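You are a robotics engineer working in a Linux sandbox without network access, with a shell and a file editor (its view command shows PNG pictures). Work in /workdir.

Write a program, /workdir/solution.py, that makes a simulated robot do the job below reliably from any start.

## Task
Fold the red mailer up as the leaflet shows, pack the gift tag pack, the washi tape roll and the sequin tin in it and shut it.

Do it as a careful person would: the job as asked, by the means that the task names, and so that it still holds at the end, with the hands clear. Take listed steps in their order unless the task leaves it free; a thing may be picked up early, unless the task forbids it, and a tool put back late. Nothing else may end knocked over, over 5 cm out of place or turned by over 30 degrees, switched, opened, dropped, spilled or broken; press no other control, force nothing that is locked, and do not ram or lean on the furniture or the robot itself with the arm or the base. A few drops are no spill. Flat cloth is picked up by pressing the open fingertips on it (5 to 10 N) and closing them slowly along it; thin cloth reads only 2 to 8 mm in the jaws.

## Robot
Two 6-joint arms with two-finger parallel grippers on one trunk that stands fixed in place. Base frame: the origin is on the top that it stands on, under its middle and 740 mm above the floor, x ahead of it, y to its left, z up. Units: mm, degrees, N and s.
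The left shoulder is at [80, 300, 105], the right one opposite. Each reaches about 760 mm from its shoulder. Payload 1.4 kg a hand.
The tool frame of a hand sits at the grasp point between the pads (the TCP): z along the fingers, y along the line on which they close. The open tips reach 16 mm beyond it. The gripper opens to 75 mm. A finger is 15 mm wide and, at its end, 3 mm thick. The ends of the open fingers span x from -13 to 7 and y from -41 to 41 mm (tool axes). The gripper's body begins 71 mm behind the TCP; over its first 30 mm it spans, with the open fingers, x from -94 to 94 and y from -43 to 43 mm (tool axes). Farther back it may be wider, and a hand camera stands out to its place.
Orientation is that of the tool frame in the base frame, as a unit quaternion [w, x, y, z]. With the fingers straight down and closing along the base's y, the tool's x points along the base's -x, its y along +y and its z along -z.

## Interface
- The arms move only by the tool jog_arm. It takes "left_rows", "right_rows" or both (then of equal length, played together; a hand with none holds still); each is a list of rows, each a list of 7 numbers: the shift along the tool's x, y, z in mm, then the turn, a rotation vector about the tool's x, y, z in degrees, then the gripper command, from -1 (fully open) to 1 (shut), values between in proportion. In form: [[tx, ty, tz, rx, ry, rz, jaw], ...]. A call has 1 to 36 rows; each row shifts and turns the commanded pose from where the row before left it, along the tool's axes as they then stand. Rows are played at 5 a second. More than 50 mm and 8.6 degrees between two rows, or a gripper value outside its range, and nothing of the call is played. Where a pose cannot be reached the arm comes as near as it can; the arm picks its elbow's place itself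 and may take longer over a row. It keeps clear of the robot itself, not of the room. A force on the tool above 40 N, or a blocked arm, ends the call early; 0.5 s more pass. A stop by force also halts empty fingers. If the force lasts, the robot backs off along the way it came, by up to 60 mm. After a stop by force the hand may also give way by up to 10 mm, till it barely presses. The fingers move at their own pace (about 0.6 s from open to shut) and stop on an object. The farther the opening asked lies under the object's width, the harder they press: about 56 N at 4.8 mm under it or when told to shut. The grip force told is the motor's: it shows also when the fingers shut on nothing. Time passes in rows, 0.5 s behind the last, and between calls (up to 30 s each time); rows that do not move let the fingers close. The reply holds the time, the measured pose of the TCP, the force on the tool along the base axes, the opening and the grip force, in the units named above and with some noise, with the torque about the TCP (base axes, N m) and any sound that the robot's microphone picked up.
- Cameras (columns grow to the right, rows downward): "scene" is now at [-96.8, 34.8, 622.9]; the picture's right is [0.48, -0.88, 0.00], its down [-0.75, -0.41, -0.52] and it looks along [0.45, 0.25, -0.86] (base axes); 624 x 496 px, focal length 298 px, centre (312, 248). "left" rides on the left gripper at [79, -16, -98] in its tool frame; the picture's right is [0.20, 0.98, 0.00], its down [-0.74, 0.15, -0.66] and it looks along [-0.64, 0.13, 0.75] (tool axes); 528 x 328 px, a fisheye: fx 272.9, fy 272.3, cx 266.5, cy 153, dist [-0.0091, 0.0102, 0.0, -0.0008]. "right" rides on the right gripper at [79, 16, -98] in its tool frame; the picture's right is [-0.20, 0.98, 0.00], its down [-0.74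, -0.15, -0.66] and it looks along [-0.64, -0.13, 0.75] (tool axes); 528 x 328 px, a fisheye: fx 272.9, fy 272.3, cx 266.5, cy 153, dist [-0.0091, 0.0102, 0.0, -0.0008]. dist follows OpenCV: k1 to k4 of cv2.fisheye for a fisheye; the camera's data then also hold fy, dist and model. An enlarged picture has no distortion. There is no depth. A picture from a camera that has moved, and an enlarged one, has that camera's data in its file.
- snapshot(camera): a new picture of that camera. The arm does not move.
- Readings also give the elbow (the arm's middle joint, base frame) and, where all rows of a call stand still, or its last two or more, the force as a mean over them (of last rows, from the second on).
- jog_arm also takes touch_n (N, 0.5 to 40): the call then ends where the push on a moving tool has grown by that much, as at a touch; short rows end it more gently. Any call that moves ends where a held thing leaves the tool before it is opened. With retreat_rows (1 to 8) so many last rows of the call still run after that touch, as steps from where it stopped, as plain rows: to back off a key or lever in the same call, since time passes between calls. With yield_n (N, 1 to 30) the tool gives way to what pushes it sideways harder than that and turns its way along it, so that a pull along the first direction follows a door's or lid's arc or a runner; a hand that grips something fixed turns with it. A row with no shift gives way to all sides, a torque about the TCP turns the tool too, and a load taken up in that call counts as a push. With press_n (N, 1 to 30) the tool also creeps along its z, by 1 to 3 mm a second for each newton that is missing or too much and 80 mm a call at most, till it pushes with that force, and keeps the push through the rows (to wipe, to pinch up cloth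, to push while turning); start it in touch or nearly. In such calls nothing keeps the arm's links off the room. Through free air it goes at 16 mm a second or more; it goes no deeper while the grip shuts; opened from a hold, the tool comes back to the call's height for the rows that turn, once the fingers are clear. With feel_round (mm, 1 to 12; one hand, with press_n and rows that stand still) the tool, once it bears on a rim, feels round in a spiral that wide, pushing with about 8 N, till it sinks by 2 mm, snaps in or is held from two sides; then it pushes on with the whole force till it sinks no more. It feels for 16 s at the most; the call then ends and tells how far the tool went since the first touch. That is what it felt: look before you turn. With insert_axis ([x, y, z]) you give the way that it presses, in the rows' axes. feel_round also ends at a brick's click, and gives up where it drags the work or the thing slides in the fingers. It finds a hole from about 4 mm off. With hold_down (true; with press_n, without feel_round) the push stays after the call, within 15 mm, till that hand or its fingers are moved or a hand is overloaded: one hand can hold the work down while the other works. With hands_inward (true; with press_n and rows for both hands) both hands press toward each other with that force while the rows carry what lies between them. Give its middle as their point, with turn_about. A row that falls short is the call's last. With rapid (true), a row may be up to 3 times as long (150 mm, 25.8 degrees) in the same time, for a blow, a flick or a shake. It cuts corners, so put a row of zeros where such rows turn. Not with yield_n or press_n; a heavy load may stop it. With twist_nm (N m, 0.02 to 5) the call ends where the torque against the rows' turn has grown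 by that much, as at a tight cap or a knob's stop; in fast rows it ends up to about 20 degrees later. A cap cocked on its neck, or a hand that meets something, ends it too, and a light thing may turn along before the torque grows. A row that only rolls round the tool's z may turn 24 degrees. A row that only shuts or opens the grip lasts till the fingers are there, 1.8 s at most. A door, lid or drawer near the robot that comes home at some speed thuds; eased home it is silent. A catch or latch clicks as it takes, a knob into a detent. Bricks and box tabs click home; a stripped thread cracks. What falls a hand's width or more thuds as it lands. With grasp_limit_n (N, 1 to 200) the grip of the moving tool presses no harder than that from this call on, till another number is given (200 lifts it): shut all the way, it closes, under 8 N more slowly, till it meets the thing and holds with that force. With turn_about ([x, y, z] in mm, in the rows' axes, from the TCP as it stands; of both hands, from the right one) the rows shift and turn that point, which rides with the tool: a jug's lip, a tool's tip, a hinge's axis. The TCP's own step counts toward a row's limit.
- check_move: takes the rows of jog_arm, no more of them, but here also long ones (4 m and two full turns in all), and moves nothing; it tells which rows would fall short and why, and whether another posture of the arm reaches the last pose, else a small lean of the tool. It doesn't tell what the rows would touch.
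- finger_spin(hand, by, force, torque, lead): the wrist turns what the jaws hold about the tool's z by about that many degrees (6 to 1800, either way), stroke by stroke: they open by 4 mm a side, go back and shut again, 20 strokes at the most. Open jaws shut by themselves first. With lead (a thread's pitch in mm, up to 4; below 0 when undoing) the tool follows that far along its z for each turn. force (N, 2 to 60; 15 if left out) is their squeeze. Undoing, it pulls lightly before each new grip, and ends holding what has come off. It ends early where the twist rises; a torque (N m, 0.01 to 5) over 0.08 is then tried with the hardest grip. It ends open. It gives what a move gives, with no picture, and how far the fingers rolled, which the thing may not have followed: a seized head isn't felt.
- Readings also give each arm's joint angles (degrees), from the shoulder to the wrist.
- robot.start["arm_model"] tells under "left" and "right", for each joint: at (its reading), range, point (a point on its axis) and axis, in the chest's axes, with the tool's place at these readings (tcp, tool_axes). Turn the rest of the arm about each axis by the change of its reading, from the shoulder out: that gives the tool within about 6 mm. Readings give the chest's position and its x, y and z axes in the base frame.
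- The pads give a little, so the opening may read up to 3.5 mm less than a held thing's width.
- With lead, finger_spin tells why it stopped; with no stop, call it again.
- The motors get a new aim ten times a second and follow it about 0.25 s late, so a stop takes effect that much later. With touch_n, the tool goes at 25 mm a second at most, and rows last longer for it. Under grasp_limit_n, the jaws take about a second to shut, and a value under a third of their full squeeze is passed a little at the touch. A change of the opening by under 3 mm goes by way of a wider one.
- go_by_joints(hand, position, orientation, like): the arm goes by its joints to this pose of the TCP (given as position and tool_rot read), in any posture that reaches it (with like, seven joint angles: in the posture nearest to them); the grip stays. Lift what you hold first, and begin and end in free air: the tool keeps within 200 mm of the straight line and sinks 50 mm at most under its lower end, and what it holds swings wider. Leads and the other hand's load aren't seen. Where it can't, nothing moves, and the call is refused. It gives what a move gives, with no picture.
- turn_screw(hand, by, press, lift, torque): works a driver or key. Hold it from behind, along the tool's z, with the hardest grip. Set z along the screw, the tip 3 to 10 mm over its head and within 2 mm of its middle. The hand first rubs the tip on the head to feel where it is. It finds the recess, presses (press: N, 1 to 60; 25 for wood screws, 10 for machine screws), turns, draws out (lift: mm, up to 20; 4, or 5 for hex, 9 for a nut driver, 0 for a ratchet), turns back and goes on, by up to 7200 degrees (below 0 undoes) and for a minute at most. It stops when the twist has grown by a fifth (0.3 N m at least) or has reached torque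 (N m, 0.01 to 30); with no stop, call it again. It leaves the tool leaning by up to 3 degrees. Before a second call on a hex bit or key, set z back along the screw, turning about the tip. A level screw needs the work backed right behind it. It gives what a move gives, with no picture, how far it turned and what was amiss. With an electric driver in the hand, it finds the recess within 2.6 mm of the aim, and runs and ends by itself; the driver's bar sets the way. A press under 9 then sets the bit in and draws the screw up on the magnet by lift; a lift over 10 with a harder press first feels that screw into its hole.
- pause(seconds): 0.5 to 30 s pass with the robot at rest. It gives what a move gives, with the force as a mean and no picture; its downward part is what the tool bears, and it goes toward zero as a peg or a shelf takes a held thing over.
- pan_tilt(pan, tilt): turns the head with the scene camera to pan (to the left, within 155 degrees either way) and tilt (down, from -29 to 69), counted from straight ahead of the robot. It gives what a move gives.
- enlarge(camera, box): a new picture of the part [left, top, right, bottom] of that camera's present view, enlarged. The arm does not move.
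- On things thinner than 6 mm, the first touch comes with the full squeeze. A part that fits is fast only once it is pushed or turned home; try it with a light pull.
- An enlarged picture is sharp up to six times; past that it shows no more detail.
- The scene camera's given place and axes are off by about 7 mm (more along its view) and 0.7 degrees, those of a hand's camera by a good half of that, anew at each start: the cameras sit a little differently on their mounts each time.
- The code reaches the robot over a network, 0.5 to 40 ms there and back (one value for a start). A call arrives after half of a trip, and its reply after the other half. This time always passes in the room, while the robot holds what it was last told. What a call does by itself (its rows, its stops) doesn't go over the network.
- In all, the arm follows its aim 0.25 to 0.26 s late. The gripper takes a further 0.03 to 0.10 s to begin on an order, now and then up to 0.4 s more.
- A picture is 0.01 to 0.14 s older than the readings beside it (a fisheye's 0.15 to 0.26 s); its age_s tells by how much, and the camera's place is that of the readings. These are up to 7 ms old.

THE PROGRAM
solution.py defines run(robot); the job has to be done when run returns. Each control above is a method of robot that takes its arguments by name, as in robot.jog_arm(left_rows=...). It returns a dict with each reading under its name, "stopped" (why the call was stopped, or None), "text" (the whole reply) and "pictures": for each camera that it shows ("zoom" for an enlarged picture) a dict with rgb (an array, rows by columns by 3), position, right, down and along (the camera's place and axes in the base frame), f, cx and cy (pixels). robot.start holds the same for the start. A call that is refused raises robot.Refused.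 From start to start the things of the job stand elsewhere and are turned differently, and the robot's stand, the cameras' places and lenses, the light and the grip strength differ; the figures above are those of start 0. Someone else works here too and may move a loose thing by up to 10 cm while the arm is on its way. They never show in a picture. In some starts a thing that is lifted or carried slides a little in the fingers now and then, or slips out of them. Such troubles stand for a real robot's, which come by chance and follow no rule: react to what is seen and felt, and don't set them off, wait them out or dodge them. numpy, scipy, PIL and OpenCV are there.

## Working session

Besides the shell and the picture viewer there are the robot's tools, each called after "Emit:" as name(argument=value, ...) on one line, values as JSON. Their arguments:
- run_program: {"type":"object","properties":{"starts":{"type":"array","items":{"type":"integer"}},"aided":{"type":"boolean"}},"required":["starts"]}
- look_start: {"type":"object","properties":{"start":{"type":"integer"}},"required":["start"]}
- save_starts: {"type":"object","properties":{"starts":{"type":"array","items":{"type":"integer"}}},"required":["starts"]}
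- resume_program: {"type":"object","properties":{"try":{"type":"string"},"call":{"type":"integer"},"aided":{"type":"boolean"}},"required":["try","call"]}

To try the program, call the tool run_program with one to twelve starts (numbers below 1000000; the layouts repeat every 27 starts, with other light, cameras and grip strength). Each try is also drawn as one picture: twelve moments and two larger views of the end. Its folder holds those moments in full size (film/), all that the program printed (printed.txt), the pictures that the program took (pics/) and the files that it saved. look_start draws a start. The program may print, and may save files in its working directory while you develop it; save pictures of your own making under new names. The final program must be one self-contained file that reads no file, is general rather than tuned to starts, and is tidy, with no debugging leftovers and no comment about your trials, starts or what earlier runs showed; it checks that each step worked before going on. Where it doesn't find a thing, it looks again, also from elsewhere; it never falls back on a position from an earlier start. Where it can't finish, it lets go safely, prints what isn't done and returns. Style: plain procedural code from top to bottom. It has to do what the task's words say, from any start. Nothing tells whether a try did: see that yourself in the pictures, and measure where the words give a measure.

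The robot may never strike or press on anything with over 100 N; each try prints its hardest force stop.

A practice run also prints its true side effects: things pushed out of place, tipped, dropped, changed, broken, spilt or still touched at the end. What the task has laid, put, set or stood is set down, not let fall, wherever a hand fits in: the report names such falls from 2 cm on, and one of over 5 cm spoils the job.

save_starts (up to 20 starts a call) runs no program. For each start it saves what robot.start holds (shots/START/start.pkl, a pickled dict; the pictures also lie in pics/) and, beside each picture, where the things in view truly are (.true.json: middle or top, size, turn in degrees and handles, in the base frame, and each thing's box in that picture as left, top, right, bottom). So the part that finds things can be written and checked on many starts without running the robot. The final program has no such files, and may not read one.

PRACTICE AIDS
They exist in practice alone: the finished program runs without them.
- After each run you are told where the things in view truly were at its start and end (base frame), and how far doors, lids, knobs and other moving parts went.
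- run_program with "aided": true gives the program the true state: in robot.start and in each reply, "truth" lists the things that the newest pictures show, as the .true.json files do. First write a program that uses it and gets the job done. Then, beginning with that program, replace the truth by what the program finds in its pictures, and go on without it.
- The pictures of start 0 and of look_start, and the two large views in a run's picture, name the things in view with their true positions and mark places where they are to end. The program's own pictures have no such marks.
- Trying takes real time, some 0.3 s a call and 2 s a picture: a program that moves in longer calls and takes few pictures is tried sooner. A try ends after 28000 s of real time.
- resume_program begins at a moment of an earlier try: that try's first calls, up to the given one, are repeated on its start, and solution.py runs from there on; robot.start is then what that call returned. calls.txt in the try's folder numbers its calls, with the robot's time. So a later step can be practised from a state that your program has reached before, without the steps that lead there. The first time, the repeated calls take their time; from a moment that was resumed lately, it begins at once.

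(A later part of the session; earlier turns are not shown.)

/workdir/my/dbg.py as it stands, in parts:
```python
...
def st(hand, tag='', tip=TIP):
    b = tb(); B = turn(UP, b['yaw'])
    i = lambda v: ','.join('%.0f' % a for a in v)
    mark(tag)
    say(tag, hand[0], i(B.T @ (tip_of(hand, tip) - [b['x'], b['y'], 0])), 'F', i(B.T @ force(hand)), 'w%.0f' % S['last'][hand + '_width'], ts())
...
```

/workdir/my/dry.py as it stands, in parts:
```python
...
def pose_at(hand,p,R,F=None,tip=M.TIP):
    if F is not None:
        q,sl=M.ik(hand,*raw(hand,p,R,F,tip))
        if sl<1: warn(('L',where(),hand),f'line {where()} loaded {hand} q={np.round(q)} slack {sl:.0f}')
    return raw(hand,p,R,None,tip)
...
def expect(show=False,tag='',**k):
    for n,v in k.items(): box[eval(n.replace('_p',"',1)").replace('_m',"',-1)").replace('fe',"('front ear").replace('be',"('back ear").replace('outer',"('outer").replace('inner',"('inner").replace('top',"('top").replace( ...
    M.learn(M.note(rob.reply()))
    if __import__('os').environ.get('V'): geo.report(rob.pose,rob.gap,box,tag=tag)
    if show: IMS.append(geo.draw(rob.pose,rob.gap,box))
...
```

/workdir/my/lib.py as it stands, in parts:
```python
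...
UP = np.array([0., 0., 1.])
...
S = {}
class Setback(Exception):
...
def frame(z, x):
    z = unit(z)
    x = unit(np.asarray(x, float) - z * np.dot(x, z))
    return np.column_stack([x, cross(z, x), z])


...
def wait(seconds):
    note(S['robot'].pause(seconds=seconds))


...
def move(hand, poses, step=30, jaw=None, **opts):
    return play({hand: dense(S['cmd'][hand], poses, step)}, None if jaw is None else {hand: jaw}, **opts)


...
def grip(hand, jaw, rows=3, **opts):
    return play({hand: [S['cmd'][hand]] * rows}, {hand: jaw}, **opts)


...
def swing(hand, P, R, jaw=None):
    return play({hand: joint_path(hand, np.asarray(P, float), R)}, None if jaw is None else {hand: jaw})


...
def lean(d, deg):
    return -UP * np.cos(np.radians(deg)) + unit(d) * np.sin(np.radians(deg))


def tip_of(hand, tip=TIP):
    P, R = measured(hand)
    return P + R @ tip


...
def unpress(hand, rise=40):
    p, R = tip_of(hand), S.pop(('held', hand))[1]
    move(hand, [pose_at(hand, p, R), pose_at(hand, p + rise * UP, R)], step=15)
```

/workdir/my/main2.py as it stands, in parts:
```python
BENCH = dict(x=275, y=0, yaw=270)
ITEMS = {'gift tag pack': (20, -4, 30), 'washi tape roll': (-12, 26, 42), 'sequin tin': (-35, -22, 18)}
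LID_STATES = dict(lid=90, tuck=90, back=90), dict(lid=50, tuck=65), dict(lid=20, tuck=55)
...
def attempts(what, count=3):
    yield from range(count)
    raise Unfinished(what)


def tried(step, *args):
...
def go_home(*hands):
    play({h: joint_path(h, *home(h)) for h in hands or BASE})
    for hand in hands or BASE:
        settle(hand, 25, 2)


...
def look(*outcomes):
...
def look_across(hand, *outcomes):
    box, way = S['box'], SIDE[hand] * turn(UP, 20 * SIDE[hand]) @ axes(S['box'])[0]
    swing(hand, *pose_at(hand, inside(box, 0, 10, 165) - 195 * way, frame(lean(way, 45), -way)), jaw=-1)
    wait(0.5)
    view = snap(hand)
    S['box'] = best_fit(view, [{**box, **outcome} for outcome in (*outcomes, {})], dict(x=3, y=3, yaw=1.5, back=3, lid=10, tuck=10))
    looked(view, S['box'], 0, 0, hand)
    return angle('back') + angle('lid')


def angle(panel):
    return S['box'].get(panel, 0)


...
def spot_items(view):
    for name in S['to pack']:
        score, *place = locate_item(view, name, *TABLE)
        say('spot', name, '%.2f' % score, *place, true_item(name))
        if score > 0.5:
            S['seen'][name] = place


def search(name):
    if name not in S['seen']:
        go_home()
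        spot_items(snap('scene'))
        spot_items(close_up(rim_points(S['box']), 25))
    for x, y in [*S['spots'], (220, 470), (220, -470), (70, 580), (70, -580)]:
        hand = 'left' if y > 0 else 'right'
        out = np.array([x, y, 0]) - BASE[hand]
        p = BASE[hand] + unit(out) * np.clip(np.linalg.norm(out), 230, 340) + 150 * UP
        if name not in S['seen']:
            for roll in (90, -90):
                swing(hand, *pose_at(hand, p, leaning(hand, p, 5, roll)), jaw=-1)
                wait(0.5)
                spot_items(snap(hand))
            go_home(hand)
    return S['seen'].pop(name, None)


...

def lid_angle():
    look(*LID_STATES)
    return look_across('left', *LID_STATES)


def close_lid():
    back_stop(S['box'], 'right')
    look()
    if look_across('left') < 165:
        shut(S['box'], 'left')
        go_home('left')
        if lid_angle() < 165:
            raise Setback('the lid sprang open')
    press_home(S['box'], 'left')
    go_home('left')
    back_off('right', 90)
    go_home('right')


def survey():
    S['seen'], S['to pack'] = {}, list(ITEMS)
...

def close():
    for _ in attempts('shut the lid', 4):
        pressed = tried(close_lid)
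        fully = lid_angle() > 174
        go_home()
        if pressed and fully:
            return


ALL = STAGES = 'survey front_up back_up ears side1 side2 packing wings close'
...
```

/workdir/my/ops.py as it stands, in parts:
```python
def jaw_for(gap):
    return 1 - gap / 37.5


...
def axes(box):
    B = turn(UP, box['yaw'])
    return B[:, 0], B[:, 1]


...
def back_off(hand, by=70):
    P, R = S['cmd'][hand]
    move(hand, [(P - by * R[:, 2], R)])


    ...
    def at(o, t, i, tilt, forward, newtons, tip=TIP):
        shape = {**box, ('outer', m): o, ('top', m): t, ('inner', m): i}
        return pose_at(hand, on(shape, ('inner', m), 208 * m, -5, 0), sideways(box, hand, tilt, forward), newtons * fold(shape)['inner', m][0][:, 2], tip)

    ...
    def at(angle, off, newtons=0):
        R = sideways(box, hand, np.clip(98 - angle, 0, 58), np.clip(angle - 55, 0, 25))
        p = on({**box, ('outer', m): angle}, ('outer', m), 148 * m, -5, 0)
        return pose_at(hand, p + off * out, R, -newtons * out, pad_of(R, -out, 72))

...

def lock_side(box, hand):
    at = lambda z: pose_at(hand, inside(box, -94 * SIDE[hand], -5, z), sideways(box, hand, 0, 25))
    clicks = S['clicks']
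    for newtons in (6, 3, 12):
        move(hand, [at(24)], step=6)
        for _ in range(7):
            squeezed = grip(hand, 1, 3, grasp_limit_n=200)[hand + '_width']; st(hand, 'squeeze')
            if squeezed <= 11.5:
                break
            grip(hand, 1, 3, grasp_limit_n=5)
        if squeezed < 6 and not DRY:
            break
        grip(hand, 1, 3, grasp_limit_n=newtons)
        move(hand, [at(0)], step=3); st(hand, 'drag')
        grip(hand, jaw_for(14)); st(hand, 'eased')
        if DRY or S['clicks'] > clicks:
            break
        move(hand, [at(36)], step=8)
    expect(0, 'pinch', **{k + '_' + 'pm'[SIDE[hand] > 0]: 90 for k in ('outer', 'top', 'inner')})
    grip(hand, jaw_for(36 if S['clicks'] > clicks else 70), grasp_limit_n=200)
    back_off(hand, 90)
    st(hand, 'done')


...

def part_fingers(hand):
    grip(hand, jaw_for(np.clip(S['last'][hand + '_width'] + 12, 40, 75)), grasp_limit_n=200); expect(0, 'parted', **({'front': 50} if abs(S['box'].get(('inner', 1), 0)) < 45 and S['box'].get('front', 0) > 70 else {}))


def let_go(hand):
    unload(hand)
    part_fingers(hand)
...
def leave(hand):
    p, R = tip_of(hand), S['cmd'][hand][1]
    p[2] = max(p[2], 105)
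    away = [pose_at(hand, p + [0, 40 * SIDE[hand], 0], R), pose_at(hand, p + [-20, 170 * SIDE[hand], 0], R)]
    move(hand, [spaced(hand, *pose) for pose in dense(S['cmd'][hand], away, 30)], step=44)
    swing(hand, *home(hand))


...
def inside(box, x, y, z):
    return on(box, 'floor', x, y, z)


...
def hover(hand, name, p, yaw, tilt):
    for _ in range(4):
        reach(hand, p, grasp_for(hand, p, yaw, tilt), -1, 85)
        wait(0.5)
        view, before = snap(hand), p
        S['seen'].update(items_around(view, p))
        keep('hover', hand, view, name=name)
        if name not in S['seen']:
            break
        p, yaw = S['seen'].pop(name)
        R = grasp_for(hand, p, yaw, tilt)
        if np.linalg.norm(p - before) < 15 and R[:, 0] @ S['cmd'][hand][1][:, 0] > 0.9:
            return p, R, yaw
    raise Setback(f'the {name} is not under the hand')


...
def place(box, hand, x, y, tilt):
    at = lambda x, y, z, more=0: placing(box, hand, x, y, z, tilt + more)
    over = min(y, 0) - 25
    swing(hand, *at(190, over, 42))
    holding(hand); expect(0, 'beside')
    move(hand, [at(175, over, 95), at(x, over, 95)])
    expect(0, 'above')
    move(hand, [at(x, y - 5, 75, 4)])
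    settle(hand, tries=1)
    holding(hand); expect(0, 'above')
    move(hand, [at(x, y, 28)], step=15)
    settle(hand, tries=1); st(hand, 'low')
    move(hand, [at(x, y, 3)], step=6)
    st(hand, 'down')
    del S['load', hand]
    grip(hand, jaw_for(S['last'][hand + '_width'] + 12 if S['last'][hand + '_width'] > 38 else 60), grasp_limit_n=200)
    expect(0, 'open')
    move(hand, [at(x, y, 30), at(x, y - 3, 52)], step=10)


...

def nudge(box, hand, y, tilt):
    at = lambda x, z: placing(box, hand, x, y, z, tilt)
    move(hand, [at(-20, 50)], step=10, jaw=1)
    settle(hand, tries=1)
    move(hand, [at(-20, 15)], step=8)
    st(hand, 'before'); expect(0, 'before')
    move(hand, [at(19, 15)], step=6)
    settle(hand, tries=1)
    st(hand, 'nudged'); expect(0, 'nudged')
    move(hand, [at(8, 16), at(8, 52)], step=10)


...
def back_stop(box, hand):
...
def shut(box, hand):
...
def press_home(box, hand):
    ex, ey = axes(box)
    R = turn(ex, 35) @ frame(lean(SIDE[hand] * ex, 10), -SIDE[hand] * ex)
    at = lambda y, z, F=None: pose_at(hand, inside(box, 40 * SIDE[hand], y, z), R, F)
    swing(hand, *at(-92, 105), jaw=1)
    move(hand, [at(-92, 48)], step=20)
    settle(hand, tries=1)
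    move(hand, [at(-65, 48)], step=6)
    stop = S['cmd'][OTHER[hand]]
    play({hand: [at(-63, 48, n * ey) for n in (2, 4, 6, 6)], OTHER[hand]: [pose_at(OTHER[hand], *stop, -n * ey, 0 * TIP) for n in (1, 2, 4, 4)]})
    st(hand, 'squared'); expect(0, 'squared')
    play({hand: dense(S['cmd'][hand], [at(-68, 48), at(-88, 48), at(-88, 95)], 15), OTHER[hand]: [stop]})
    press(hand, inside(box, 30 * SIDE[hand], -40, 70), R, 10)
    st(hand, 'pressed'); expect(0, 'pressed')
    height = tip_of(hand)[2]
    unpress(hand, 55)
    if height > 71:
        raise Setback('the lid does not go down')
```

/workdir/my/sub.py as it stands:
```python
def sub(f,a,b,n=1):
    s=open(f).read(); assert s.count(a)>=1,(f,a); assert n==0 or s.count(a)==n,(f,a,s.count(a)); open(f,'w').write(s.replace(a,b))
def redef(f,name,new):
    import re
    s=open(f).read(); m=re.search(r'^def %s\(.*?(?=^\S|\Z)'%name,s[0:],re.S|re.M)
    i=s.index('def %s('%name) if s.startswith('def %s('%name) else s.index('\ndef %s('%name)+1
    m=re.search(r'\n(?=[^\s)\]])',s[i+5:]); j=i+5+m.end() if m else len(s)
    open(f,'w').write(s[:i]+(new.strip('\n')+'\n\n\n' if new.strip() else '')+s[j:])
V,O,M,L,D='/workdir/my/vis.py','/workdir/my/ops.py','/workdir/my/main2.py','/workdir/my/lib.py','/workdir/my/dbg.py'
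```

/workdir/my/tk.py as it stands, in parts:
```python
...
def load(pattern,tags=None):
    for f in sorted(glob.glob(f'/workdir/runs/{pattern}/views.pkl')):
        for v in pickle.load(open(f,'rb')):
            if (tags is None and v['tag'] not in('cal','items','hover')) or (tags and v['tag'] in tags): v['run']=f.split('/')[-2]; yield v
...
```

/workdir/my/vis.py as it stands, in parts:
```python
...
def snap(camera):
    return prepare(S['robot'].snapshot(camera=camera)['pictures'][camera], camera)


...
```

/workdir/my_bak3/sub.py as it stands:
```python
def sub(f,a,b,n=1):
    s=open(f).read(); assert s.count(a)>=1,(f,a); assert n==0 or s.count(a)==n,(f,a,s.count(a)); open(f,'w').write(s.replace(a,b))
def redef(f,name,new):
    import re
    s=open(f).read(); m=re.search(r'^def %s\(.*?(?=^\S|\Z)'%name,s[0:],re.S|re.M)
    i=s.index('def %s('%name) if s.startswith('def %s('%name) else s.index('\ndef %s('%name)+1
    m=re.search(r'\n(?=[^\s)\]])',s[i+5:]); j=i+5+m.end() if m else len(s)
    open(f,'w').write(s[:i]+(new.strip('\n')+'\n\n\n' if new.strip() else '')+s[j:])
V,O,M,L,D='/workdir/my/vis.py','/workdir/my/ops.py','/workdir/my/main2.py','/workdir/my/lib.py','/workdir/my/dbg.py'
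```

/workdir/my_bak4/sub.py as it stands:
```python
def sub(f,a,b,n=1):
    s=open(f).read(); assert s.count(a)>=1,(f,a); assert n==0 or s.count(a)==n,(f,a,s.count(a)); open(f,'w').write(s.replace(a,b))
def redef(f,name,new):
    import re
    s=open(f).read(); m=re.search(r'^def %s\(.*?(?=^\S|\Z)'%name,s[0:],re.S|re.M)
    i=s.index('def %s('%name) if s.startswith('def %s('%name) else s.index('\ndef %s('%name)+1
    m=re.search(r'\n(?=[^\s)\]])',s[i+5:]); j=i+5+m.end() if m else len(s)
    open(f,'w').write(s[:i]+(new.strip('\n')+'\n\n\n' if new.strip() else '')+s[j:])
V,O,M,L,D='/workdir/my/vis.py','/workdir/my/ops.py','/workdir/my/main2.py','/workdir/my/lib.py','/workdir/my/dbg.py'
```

```bash
cd /workdir; cat > /tmp/ed5.py <<'EOF'
exec(open('/workdir/my/sub.py').read())
sub(M,"{'gift tag pack': (20, -4, 30), 'washi tape roll': (-12, 26, 42), 'sequin tin': (-35, -22, 18)}","{'gift tag pack': (20, -2, 30), 'washi tape roll': (-11, 24, 40), 'sequin tin': (-35, -22, 18)}")
sub(O,"""    move(hand, [at(x, y, 3)], step=6)
    st(hand, 'down')
""","""    move(hand, [at(x, y, 6)], step=6)
    y, tilt = y + 14, tilt + 5
    move(hand, [at(x, y, 4)] * 2, step=4)
    st(hand, 'down')
""")
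sub(M,"nudge(box, hand, y, tilt)","nudge(box, hand, y + 12, tilt + 3)")
sub(M,"    lock_side(box, hand)\n    go_home(hand)\n","    lock_side(box, hand)\n    leave(hand)\n")
redef(O,'part_fingers','''
def part_fingers(hand):
    width = S['last'][hand + '_width']
    if width > 0.8 or DRY:
        grip(hand, jaw_for(np.clip(width + 12, 40, 75)), grasp_limit_n=200); expect(0, 'parted', **({'front': 50} if abs(S['box'].get(('inner', 1), 0)) < 45 and S['box'].get('front', 0) > 70 else {}))
''')
sub(O,"""    height = tip_of(hand)[2]
    unpress(hand, 55)
    if height > 71:
        raise Setback('the lid does not go down')
""","""    unpress(hand, 55)
""")
redef(M,'close_lid','''
def close_lid():
    back_stop(S['box'], 'right')
    look()
    opening = look_across('left')
    if opening > 16:
        shut(S['box'], 'left')
        go_home('left')
        opening = lid_opening()
    if opening <= 16:
        press_home(S['box'], 'left')
    go_home('left')
    back_off('right', 90)
    go_home('right')
''')
redef(M,'close','''
def close():
    for _ in attempts('shut the lid', 5):
        tried(close_lid)
        opening = lid_opening()
        go_home()
        if opening < 2.5:
            return
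''')
sub(M,"def lid_angle():","def lid_opening():")
sub(M,"return angle('back') + angle('lid')","return 181 - angle('back') - angle('lid')")
sub(M,"inside(box, 0, 10, 165) - 195 * way, frame(lean(way, 45), -way)","inside(box, 0, 10, 150) - 200 * way, frame(lean(way, 43), -way)")
sub(M,"""    for x, y in [*S['spots']""","""    if name not in S['seen']:
        way = axes(S['box'])[0]
        swing('left', *pose_at('left', inside(S['box'], -35, -30, 115), frame(-UP, -way)), jaw=-1)
        wait(0.5)
        spot_items(snap('left'))
        leave('left')
    for x, y in [*S['spots']""")
EOF
python3 /tmp/ed5.py; grep -h "LOOK lid_angle\*" runs/081*/lines.txt | cut -c1-110 | awk '{print $3,$5,$6,$7,$12,$13,$14,$15}' | tr '\n' ';'; grep -h " w[01] " runs/081*/lines.txt | awk '{print $1,$6}' | sort | uniq -c | sort -rn | head -30 | tr '\n' ';'; python3 - <<'EOF'
from PIL import Image
import numpy as np
ims=[np.array(Image.open(f'/workdir/shots/{s}/pics/000_scene.png').convert('RGB')) for s in (7,8,12)]
Image.fromarray(np.hstack(ims)).save('/workdir/my/o.png')
EOF
cat shots/12/pics/000_scene.true.json | python3 -c "
import json,sys
for t in json.load(sys.stdin):
    if 'mailer ' not in t['name']: print(t)"
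```

```text
(267,-14,250) T85 B89 L89 err F+5  ;(268,-16,248) T85 B90 L88 err F+8  ;(266,-10,248) T86 B90 L88 err   ;(268,-14,249) T86 B90 L87 err y-4  ;(262,-11,247) T91 B89 L85 err F+7  ;(249,-7,241) T90 B90 L84 err F+7 x-3 ;(242,-8,227) T87 B88 L86 err y-3  ;(239,-2,218) T90 B84 L90 err y-5  ;(244,-6,216) T89 B85 L93 err L-5 y-7 T+9;(269,-13,250) T87 B90 L85 err T-7  ;(257,-10,245) T88 B91 L83 err T-6  ;(255,-10,240) T86 B90 L86 err y-3  ;(266,-14,248) T90 B89 L89 err y-3  ;(265,-14,247) T90 B90 L88 err y-3  ;(261,-13,248) T84 B90 L95 err   ;(263,-14,247) T86 B90 L89 err   ;(267,-16,249) T90 B90 L88 err y-3  ;(266,-18,249) T87 B91 L87 err y-3  ;(266,-9,249) T85 B90 L88 err F+8  ;(270,-11,249) T87 B90 L87 err F+8 y-3 ;(264,-11,247) T90 B89 L88 err F+8  ;(266,-13,247) T91 B90 L88 err F+8  ;(259,-12,247) T84 B90 L94 err   ;(266,-16,249) T87 B91 L87 err y-4  ;(265,-12,248) T90 B89 L88 err   ;(268,-15,247) T91 B90 L88 err y-3  ;(263,-12,249) T86 B90 L84 err T-8  ;(253,-8,245) T87 B90 L84 err T-7  ;(239,-3,237) T89 B90 L83 err T-5  ;(230,2,230) T92 B90 L84 err y-4  ;(227,10,218) T91 B85 L84 err y-5  ;    144 ear w0;     73 free w0;     72 roll w0;     72 over w0;     48 by w0;     48 5s w0;     32 behind w0;     24 under w0;     24 tilted w0;     19 squared w0;     19 pressed w0;     14 touch w0;     14 slid w0;     13 square w0;     12 nudged w0;     12 low w0;     12 lifted w0;     12 hold w0;     12 dwell w0;     12 down w0;     12 before w0;      3 bent w0;      1 squeeze w0;      1 pinched w0;Traceback (most recent call last):
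  File "<string>", line 4, in <module>
    if 'mailer ' not in t['name']: print(t)
                        ~^^^^^^^^
TypeError: string indices must be integers, not 'str'
```

View /workdir/my/o.png

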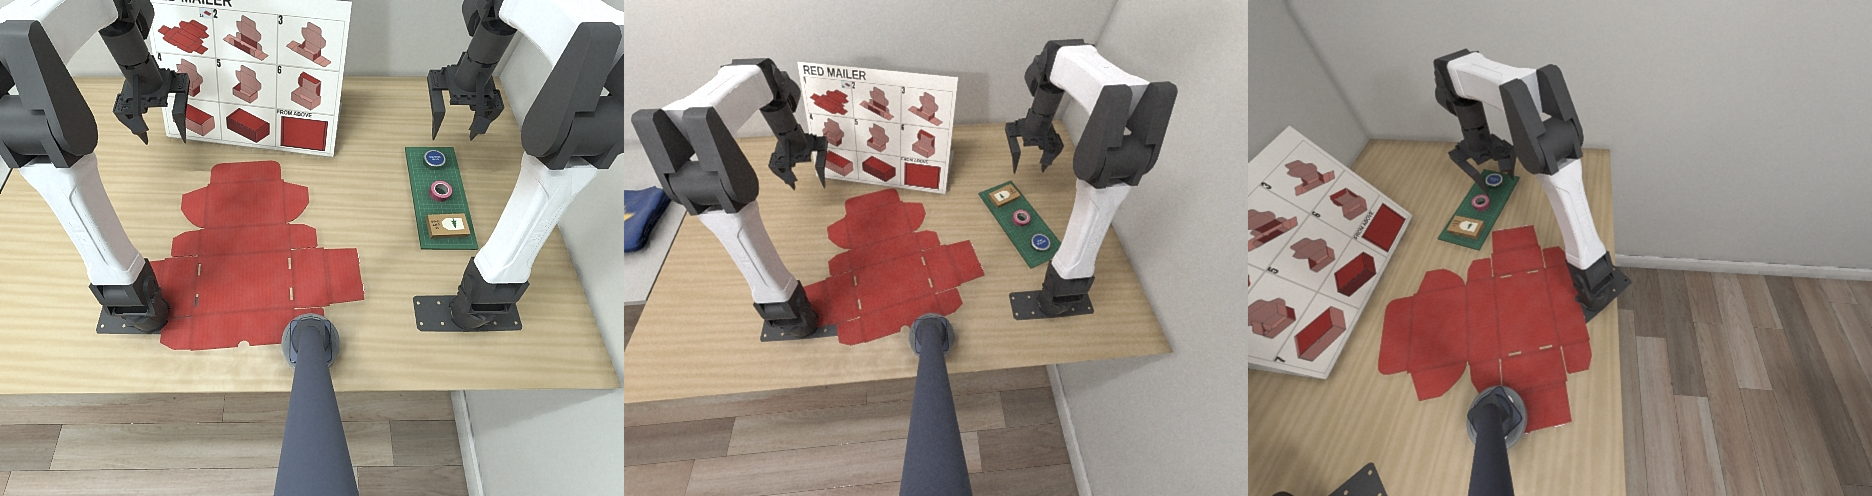

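```bash
cd /workdir; wc -l my/*.py solution.py; cat r.sh; cat my/lib.py
```

```text
     9 my/an.py
    26 my/c1.py
    69 my/cal.py
    48 my/cal2.py
     9 my/cal3.py
    53 my/cal4.py
    35 my/cal5.py
    34 my/cm.py
    73 my/dbg.py
    74 my/dry.py
    12 my/e10.py
     8 my/e11.py
    15 my/e12.py
    10 my/e13.py
     5 my/e14.py
     6 my/e15.py
     6 my/e16.py
     4 my/e17.py
     4 my/e18.py
    15 my/e19.py
    28 my/e20.py
    26 my/e21.py
    13 my/e22.py
     8 my/e23.py
    16 my/e24.py
    10 my/e25.py
    12 my/e26.py
    22 my/e27.py
    16 my/e7.py
    21 my/e8.py
    15 my/e9.py
    15 my/fl.py
    95 my/geo.py
    14 my/it1.py
    22 my/it2.py
    12 my/it3.py
    24 my/kin.py
     8 my/lg.py
   372 my/lib.py
    13 my/lk.py
   133 my/main1.py
   408 my/main2.py
    16 my/mo.py
    20 my/mont.py
   694 my/ops.py
    22 my/packsearch.py
    29 my/pr1.py
    27 my/pr2.py
    19 my/pr3.py
    26 my/probe.py
    23 my/rect.py
    12 my/state.py
    13 my/stiff.py
     9 my/sub.py
     7 my/sum.py
    41 my/t.py
     9 my/tk.py
    38 my/tk1.py
    15 my/top.py
    14 my/tv.py
     7 my/undef.py
    20 my/v1.py
    51 my/views.py
   359 my/vis.py
  1900 solution.py
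  5189 total
#!/bin/bash
# r.sh "stages" [run call [nodry]]: build the pipeline with these stages, optionally from a saved state, and dry-run it
cd /workdir; if [ -n "$2" ]; then python3 my/state.py $2 $3 > /tmp/state.py; else echo > /tmp/state.py; fi
if [ "$1" = all ]; then echo > /tmp/stages.py; else echo "STAGES = '$1'" > /tmp/stages.py; fi
./b.sh my/lib.py my/vis.py my/dbg.py /tmp/state.py my/ops.py my/main2.py /tmp/stages.py; [ -n "$2" ] && [ -z "$4" ] && python3 my/dry.py; python3 my/undef.py
import re
from contextlib import suppress

import cv2
import numpy as np
from scipy.ndimage import map_coordinates
from scipy.optimize import least_squares
from scipy.spatial.transform import Rotation as Rot
UP = np.array([0., 0., 1.])
BASE = {'left': np.array([60., 300., 0.]), 'right': np.array([60., -300., 0.])}
SIDE = {'left': 1, 'right': -1}
OTHER = {'left': 'right', 'right': 'left'}
LIMITS = np.array([[-148, 148], [-88, 118], [2, 175], [-88, 88], [-88, 88], [-118, 118]], float)
STIFF = np.array([80., 80, 60, 10, 12, 10]) * 1000
SAG = np.array([0, 0.45 / 400, 0.4 / 400, 0.35 / 100, 0.8 / 100, 0])
USUAL_ERROR = np.array([0, 0, 0, 0, 0, 0, 0, 0, 0, 0, -0.7, -0.6, 0, 0, 0, 0, 0, 0])
ERROR_SPREAD = np.array([1, 1, 1, 2, 2, 2.5, 4, 4, 2, 0.3, 0.3, 0.4, 4, 4, 4, 0.4, 0.4, 0.4])
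TIP = np.array([-1., 0, 15.])
S = {}


class Setback(Exception):
    pass


class Unfinished(Exception):
    pass


def unit(v):
    v = np.asarray(v, float)
    return v / np.sqrt(v @ v)


def rotation(degrees):
    return cv2.Rodrigues(np.radians(np.asarray(degrees, float)))[0]


def turn(axis, deg):
    return rotation(unit(axis) * deg)


def cross(a, b):
    return np.array([a[1] * b[2] - a[2] * b[1], a[2] * b[0] - a[0] * b[2], a[0] * b[1] - a[1] * b[0]])


def frame(z, x):
    z = unit(z)
    x = unit(np.asarray(x, float) - z * np.dot(x, z))
    return np.column_stack([x, cross(z, x), z])


def ik(hand, P, R):
    W = P - 166.3 * R[:, 2] - 44 * R[:, 0] - BASE[hand]
    az = np.arctan2(W[1], W[0])
    r = np.array([np.cos(az), np.sin(az), 0])
    n = cross(UP, r)
    side = np.arcsin(np.clip(R[:, 2] @ n, -1, 1))
    pitch = np.arctan2(R[:, 2] @ r, R[2, 2]) % (2 * np.pi)
    u, v = W @ r - 20 - 74 * np.sin(pitch), W[2] - 105 - 74 * np.cos(pitch)
    c = (u * u + v * v - 264 ** 2 - 252.2 ** 2) / (2 * 264 * 252.2)
    e = np.arccos(np.clip(c, -1, 1))
    sh = np.arctan2(u, v) - np.arctan2(252.2 * np.sin(e), 264 + 252.2 * np.cos(e))
    el = e + np.radians(13.76)
    x0 = r * np.cos(pitch) - UP * np.sin(pitch)
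    roll = np.arctan2(cross(x0, R[:, 0]) @ R[:, 2], x0 @ R[:, 0])
    q = np.degrees([az, sh, el, pitch - sh - el, side, roll])
    slack = min((q - LIMITS[:, 0]).min(), (LIMITS[:, 1] - q).min(), np.degrees(e) - 12 if c < 1 else -12 - 100 * (c - 1))
    return q, slack


def chain(hand, q):
    az, sh, el, wr, side, roll = np.radians(q)
    r = np.array([np.cos(az), np.sin(az), 0])
    n = cross(UP, r)
    along = lambda a: r * np.sin(a) + UP * np.cos(a)
    pitch = sh + el + wr
    shoulder = BASE[hand] + 20 * r + 105 * UP
    elbow = shoulder + 264 * along(sh)
    wrist = elbow + 252.2 * along(sh + el - np.radians(13.76))
    W = wrist + 74 * along(pitch)
    z = along(pitch) * np.cos(side) + n * np.sin(side)
    R = frame(z, turn(z, np.degrees(roll)) @ along(pitch + np.pi / 2))
    return W + 166.3 * z + 44 * R[:, 0], R, [BASE[hand], shoulder, elbow, wrist, W, W], [UP, n, n, n, -along(pitch + np.pi / 2), z]


def fk(hand, q):
    return chain(hand, q)[:2]


def clearance(hand, P, R):
    base, shoulder, elbow = chain(hand, ik(hand, P, R)[0])[2][:3]
    gaps = []
    for part, radius in [((83, -20 * SIDE[hand], -114), 11), ((-37, 0, -77), 68), ((-10, 0, -10), 40)]:
        for a, b, thickness in [(shoulder, elbow, 50), (base, base + 95 * UP, 66)]:
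            p, d = P + R @ part - a, b - a
            gaps.append(np.linalg.norm(p - np.clip(p @ d / (d @ d), 0, 1) * d) - radius - thickness)
    return min(gaps)


def room(hand, P, R):
    return min(ik(hand, P, R)[1], (clearance(hand, P, R) - 15) / 3)


def spaced(hand, P, R):
    out = unit((P - BASE[hand]) * [1, 1, 0])
    for _ in range(12):
        if clearance(hand, P, R) < 30:
            P = P + 8 * out
    return P, R


def torques(hand, q, point, F):
    P, R, joints, axes = chain(hand, q)
    return np.array([axis @ cross(P + R @ point - joint, F) for joint, axis in zip(joints, axes)])


def sagged(hand, q):
    return q + SAG * torques(hand, q, np.array([-35, 0, -110]), -UP)


def corrected(hand, q, error):
    P, R = fk(hand, q + error[:6])
    Q = rotation([error[9], error[10], 0])
    return BASE[hand] + error[6:9] + (1 + error[11] / 100) * Q @ (P - BASE[hand]), Q @ R


def true_pose(hand, P, R):
    return corrected(hand, sagged(hand, ik(hand, P, R)[0]), S['error'][hand])


def motor_pose(hand, P, R):
    p, Q = P, R
    for _ in range(3):
        got, turned = true_pose(hand, p, Q) if ik(hand, p, Q)[1] > -12 else (P, R)
        p, Q = p + P - got, R @ turned.T @ Q
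    q, slack = ik(hand, p, Q)
    return (p, Q) if slack > 0 else fk(hand, np.clip(q, *LIMITS.T))


def note(r):
    S['last'] = r
    S['clicks'] = S.get('clicks', 0) + str(r.get('heard')).count('click')
    return r


def wait(seconds):
    note(S['robot'].pause(seconds=seconds))


def reading(hand):
    r = S['last']
    w, x, y, z = r[hand + '_tool_rot']
    return np.array(r[hand + '_position'], float), Rot.from_quat([x, y, z, w]).as_matrix()


def measured(hand):
    return true_pose(hand, *reading(hand))


def force(hand):
    return np.array(S['last'][hand + '_ft_force'])


def sync(hand):
    S['cmd'][hand] = measured(hand)


def begin(robot):
    S.update(robot=robot, last=robot.start, cmd={}, jaw={}, error=dict(scene=np.zeros(6), left=USUAL_ERROR, right=USUAL_ERROR))
    for h in BASE:
        sync(h)
        S['jaw'][h] = 1 - 2 * min(robot.start[h + '_width'], 75) / 75
        if S['jaw'][h] > 0.9: S['jaw'][h] = 1
        if S['jaw'][h] < -0.97: S['jaw'][h] = -1


def blend(R0, R1, t):
    return R0 @ Rot.from_rotvec(t * Rot.from_matrix(R0.T @ R1).as_rotvec()).as_matrix()


def between(a, b, t):
    return a[0] + t * (b[0] - a[0]), blend(a[1], b[1], t)


def dense(start, poses, step, ang=7.0):
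    out = []
    for a, b in zip([start, *poses], poses):
        turned = np.degrees(Rot.from_matrix(a[1].T @ b[1]).magnitude())
        n = int(max(1, np.ceil(max(np.linalg.norm(b[0] - a[0]) / step, turned / ang) - 1e-6)))
        out += [between(a, b, k / n) for k in range(1, n + 1)]
    return out


def play(paths, jaws=None, **opts):
    S['jaw'].update(jaws or {})
    for h, path in paths.items():
        sl = [ik(h, *p)[1] for p in path]
        if min(sl) < 0: say('UNREACH', h, int(np.argmin(sl)), len(sl), ik(h, *path[int(np.argmin(sl))]))
    count = min(36, max(map(len, paths.values())))
    rows, before = {h + '_rows': [] for h in paths}, dict(S['cmd'])
    for h, path in paths.items():
        P0, R0 = motor_pose(h, *S['cmd'][h])
        for k in range(count):
            S['cmd'][h] = path[min(k, len(path) - 1)]
            P, R = motor_pose(h, *S['cmd'][h])
            rows[h + '_rows'].append([*map(float, R0.T @ (P - P0)), *map(float, Rot.from_matrix(R0.T @ R).as_rotvec(degrees=True)), float(S['jaw'][h])])
            P0, R0 = P, R
    try:
        r = note(S['robot'].jog_arm(**rows, **opts))
    except S['robot'].Refused as refusal:
        S['cmd'].update(before)
        raise Setback(refusal)
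    short = {h: re.search(r'row (\d+).*short by ([\d.]+)', r[key]) for h in paths for key in r if key.startswith(h + ' hand out of reach')}
    if r['stopped']:
        paths = {h: paths.get(h, [S['cmd'][h]]) for h in BASE}
        for h in BASE:
            sync(h)
        row = re.search(r'row (\d+).*left the tool', r['stopped'])
        if not row:
            raise Setback(r['stopped'])
        return play({h: dense(S['cmd'][h], path[int(row[1]) - 1:] or path[-1:], 30) for h, path in paths.items()}, **opts)
    if short:
        count = min(int(row[1]) for row in short.values())
        S['cmd'].update({h: measured(h) if h in short else path[:count][-1] for h, path in paths.items()})
        if max(float(row[2]) for row in short.values()) > 30:
            raise Setback('out of reach')
    rest = {h: dense(S['cmd'][h], path[count:], 46, 8.3) for h, path in paths.items() if path[count:]}
    return play(rest, **opts) if rest else r


def move(hand, poses, step=30, jaw=None, **opts):
    return play({hand: dense(S['cmd'][hand], poses, step)}, None if jaw is None else {hand: jaw}, **opts)


def shift(hand, d, step=30, **opts):
    P, R = S['cmd'][hand]
    return move(hand, [(P + np.asarray(d, float), R)], step, **opts)


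def grip(hand, jaw, rows=3, **opts):
    return play({hand: [S['cmd'][hand]] * rows}, {hand: jaw}, **opts)


def joint_path(hand, P, R):
    q0, q1 = ik(hand, *S['cmd'][hand])[0], ik(hand, P, R)[0]
    n = int(max(2, np.abs(q1 - q0).max() / 5))
    lowest = min(P[2], S['cmd'][hand][0][2])
    stations = [fk(hand, q0 + (q1 - q0) * k / n) for k in range(1, n)]
    return dense(S['cmd'][hand], [spaced(hand, np.r_[p[:2], max(p[2], lowest)], Q) for p, Q in stations] + [(P, R)], 44, 8.0)


def swing(hand, P, R, jaw=None):
    return play({hand: joint_path(hand, np.asarray(P, float), R)}, None if jaw is None else {hand: jaw})


def settle(hand, tol=1.0, tries=3):
    goal = S['cmd'][hand]
    for _ in range(tries):
        sync(hand)
        if np.linalg.norm(S['cmd'][hand][0] - goal[0]) < tol:
            break
        move(hand, [goal, goal])
    S['cmd'][hand] = goal


def settle_both():
    goal = dict(S['cmd'])
    for hand in BASE:
        sync(hand)
    both(goal.get, goal.get)


def pose_at(hand, p, R, F=None, tip=TIP):
    P = np.asarray(p, float) - R @ tip
    if F is None:
        return P, R
    q = ik(hand, P, R)[0]
    return fk(hand, q + np.degrees(torques(hand, q, tip, F) / STIFF))


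def leaning(hand, p, tilt, roll=0):
    r = unit((np.asarray(p) - BASE[hand]) * [1, 1, 0])
    z = -UP * np.cos(np.radians(tilt)) + r * np.sin(np.radians(tilt))
    return frame(z, turn(z, roll) @ -r)


def both(*stations, step=30, jaw=None, **opts):
    paths, at = {h: [] for h in BASE}, dict(S['cmd'])
    for station in stations:
        goal = {h: station(h) for h in BASE}
        n = max(len(dense(at[h], [goal[h]], step)) for h in BASE)
        for h in BASE:
            paths[h] += [between(at[h], goal[h], k / n) for k in range(1, n + 1)]
        at = goal
    return play(paths, None if jaw is None else dict.fromkeys(BASE, jaw), **opts)


def panel_table():
    span = lambda x, y0, y1: [(-x, y0), (x, y0), (x, y1), (-x, y1)]
    table = {'floor': (None, 0, (0, 0), span(98.3, -61.5, 61.5)),
             'front': ('floor', 61.5, (0, -1), span(95, -125.5, -61.5)),
             'back': ('floor', 61.5, (0, 1), span(95, 61.5, 126.5)),
             'lid': ('back', 126.5, (0, 1), span(87, 126.5, 245.7)),
             'tuck': ('lid', 245.7, (0, 1), [(-81, 245.7), (81, 245.7), (81, 286), (76, 298), (64, 304), (-64, 304), (-76, 298), (-81, 286)])}
    for s in (1, -1):
        side = lambda points, t=1: [(s * x, t * y) for x, y in points]
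        ear = [(95, 64), (150.5, 64), (150.5, 108), (125, 122), (95, 124)]
        table.update({('front ear', s): ('front', 95, (s, 0), side(ear, -1)),
                      ('back ear', s): ('back', 95, (s, 0), side(ear)),
                      ('wing', s): ('lid', 87, (s, 0), side([(87, 127), (105, 133), (125, 152), (141, 177), (141, 219), (87, 239)])),
                      ('outer', s): ('floor', 98.3, (s, 0), side([(98.3, -61.5), (163.3, -61.5), (163.3, 61.5), (98.3, 61.5)])),
                      ('top', s): (('outer', s), 163.3, (s, 0), side([(163.3, -58), (170.1, -58), (170.1, 58), (163.3, 58)])),
                      ('inner', s): (('top', s), 170.1, (s, 0), side([(170.1, -58), (231, -55.5), (231, 55.5), (170.1, 58)]))})
    return {k: (parent, at, np.array([*d, 0.]), np.array([(x, y, 1.5) for x, y in outline])) for k, (parent, at, d, outline) in table.items()}


PANELS = panel_table()


def twist(point, axis):
    K = np.zeros((4, 4))
    K[:3, :3] = np.cross(np.eye(3), axis)
    K[:3, 3] = cross(point, axis)
    return K


HINGES = {name: twist(d * at + 1.5 * UP, cross(d, UP) if parent else UP) for name, (parent, at, d, _) in PANELS.items()}


def fold(box):
    placed = {}
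    for name, (parent, *_) in PANELS.items():
        K, angle = HINGES[name], np.radians(box.get(name, 0) if parent else box['yaw'])
        M = np.eye(4) + np.multiply.outer(np.sin(angle), K) + np.multiply.outer(1 - np.cos(angle), K @ K)
        if not parent:
            M[..., 0, 3], M[..., 1, 3] = box['x'], box['y']
        placed[name] = placed[parent] @ M if parent else M
    return {name: (M[..., :3, :3], M[..., :3, 3]) for name, M in placed.items()}


def on(box, name, x, y, z=1.5):
    R, t = fold(box)[name]
    return t + R @ np.array([x, y, z], float)


def tool(hand, p, z, y):
    z = unit(z)
    return max((frame(z, cross(s * np.asarray(y, float), z)) for s in (1, -1)), key=lambda R: ik(hand, *pose_at(hand, p, R))[1])


def lean(d, deg):
    return -UP * np.cos(np.radians(deg)) + unit(d) * np.sin(np.radians(deg))


def tip_of(hand, tip=TIP):
    P, R = measured(hand)
    return P + R @ tip


def press(hand, p, R, newtons, aside=0):
    move(hand, [pose_at(hand, p + 12 * UP, R)], step=20)
    settle(hand, tries=1)
    move(hand, [pose_at(hand, p, R), pose_at(hand, p, R, -4 * UP)], step=8)
    p = tip_of(hand)
    move(hand, [pose_at(hand, p, R, -newtons * UP), pose_at(hand, p, R, aside - newtons * UP)], step=12)
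    S['held', hand] = p, R


def unpress(hand, rise=40):
    p, R = tip_of(hand), S.pop(('held', hand))[1]
    move(hand, [pose_at(hand, p, R), pose_at(hand, p + rise * UP, R)], step=15)
```

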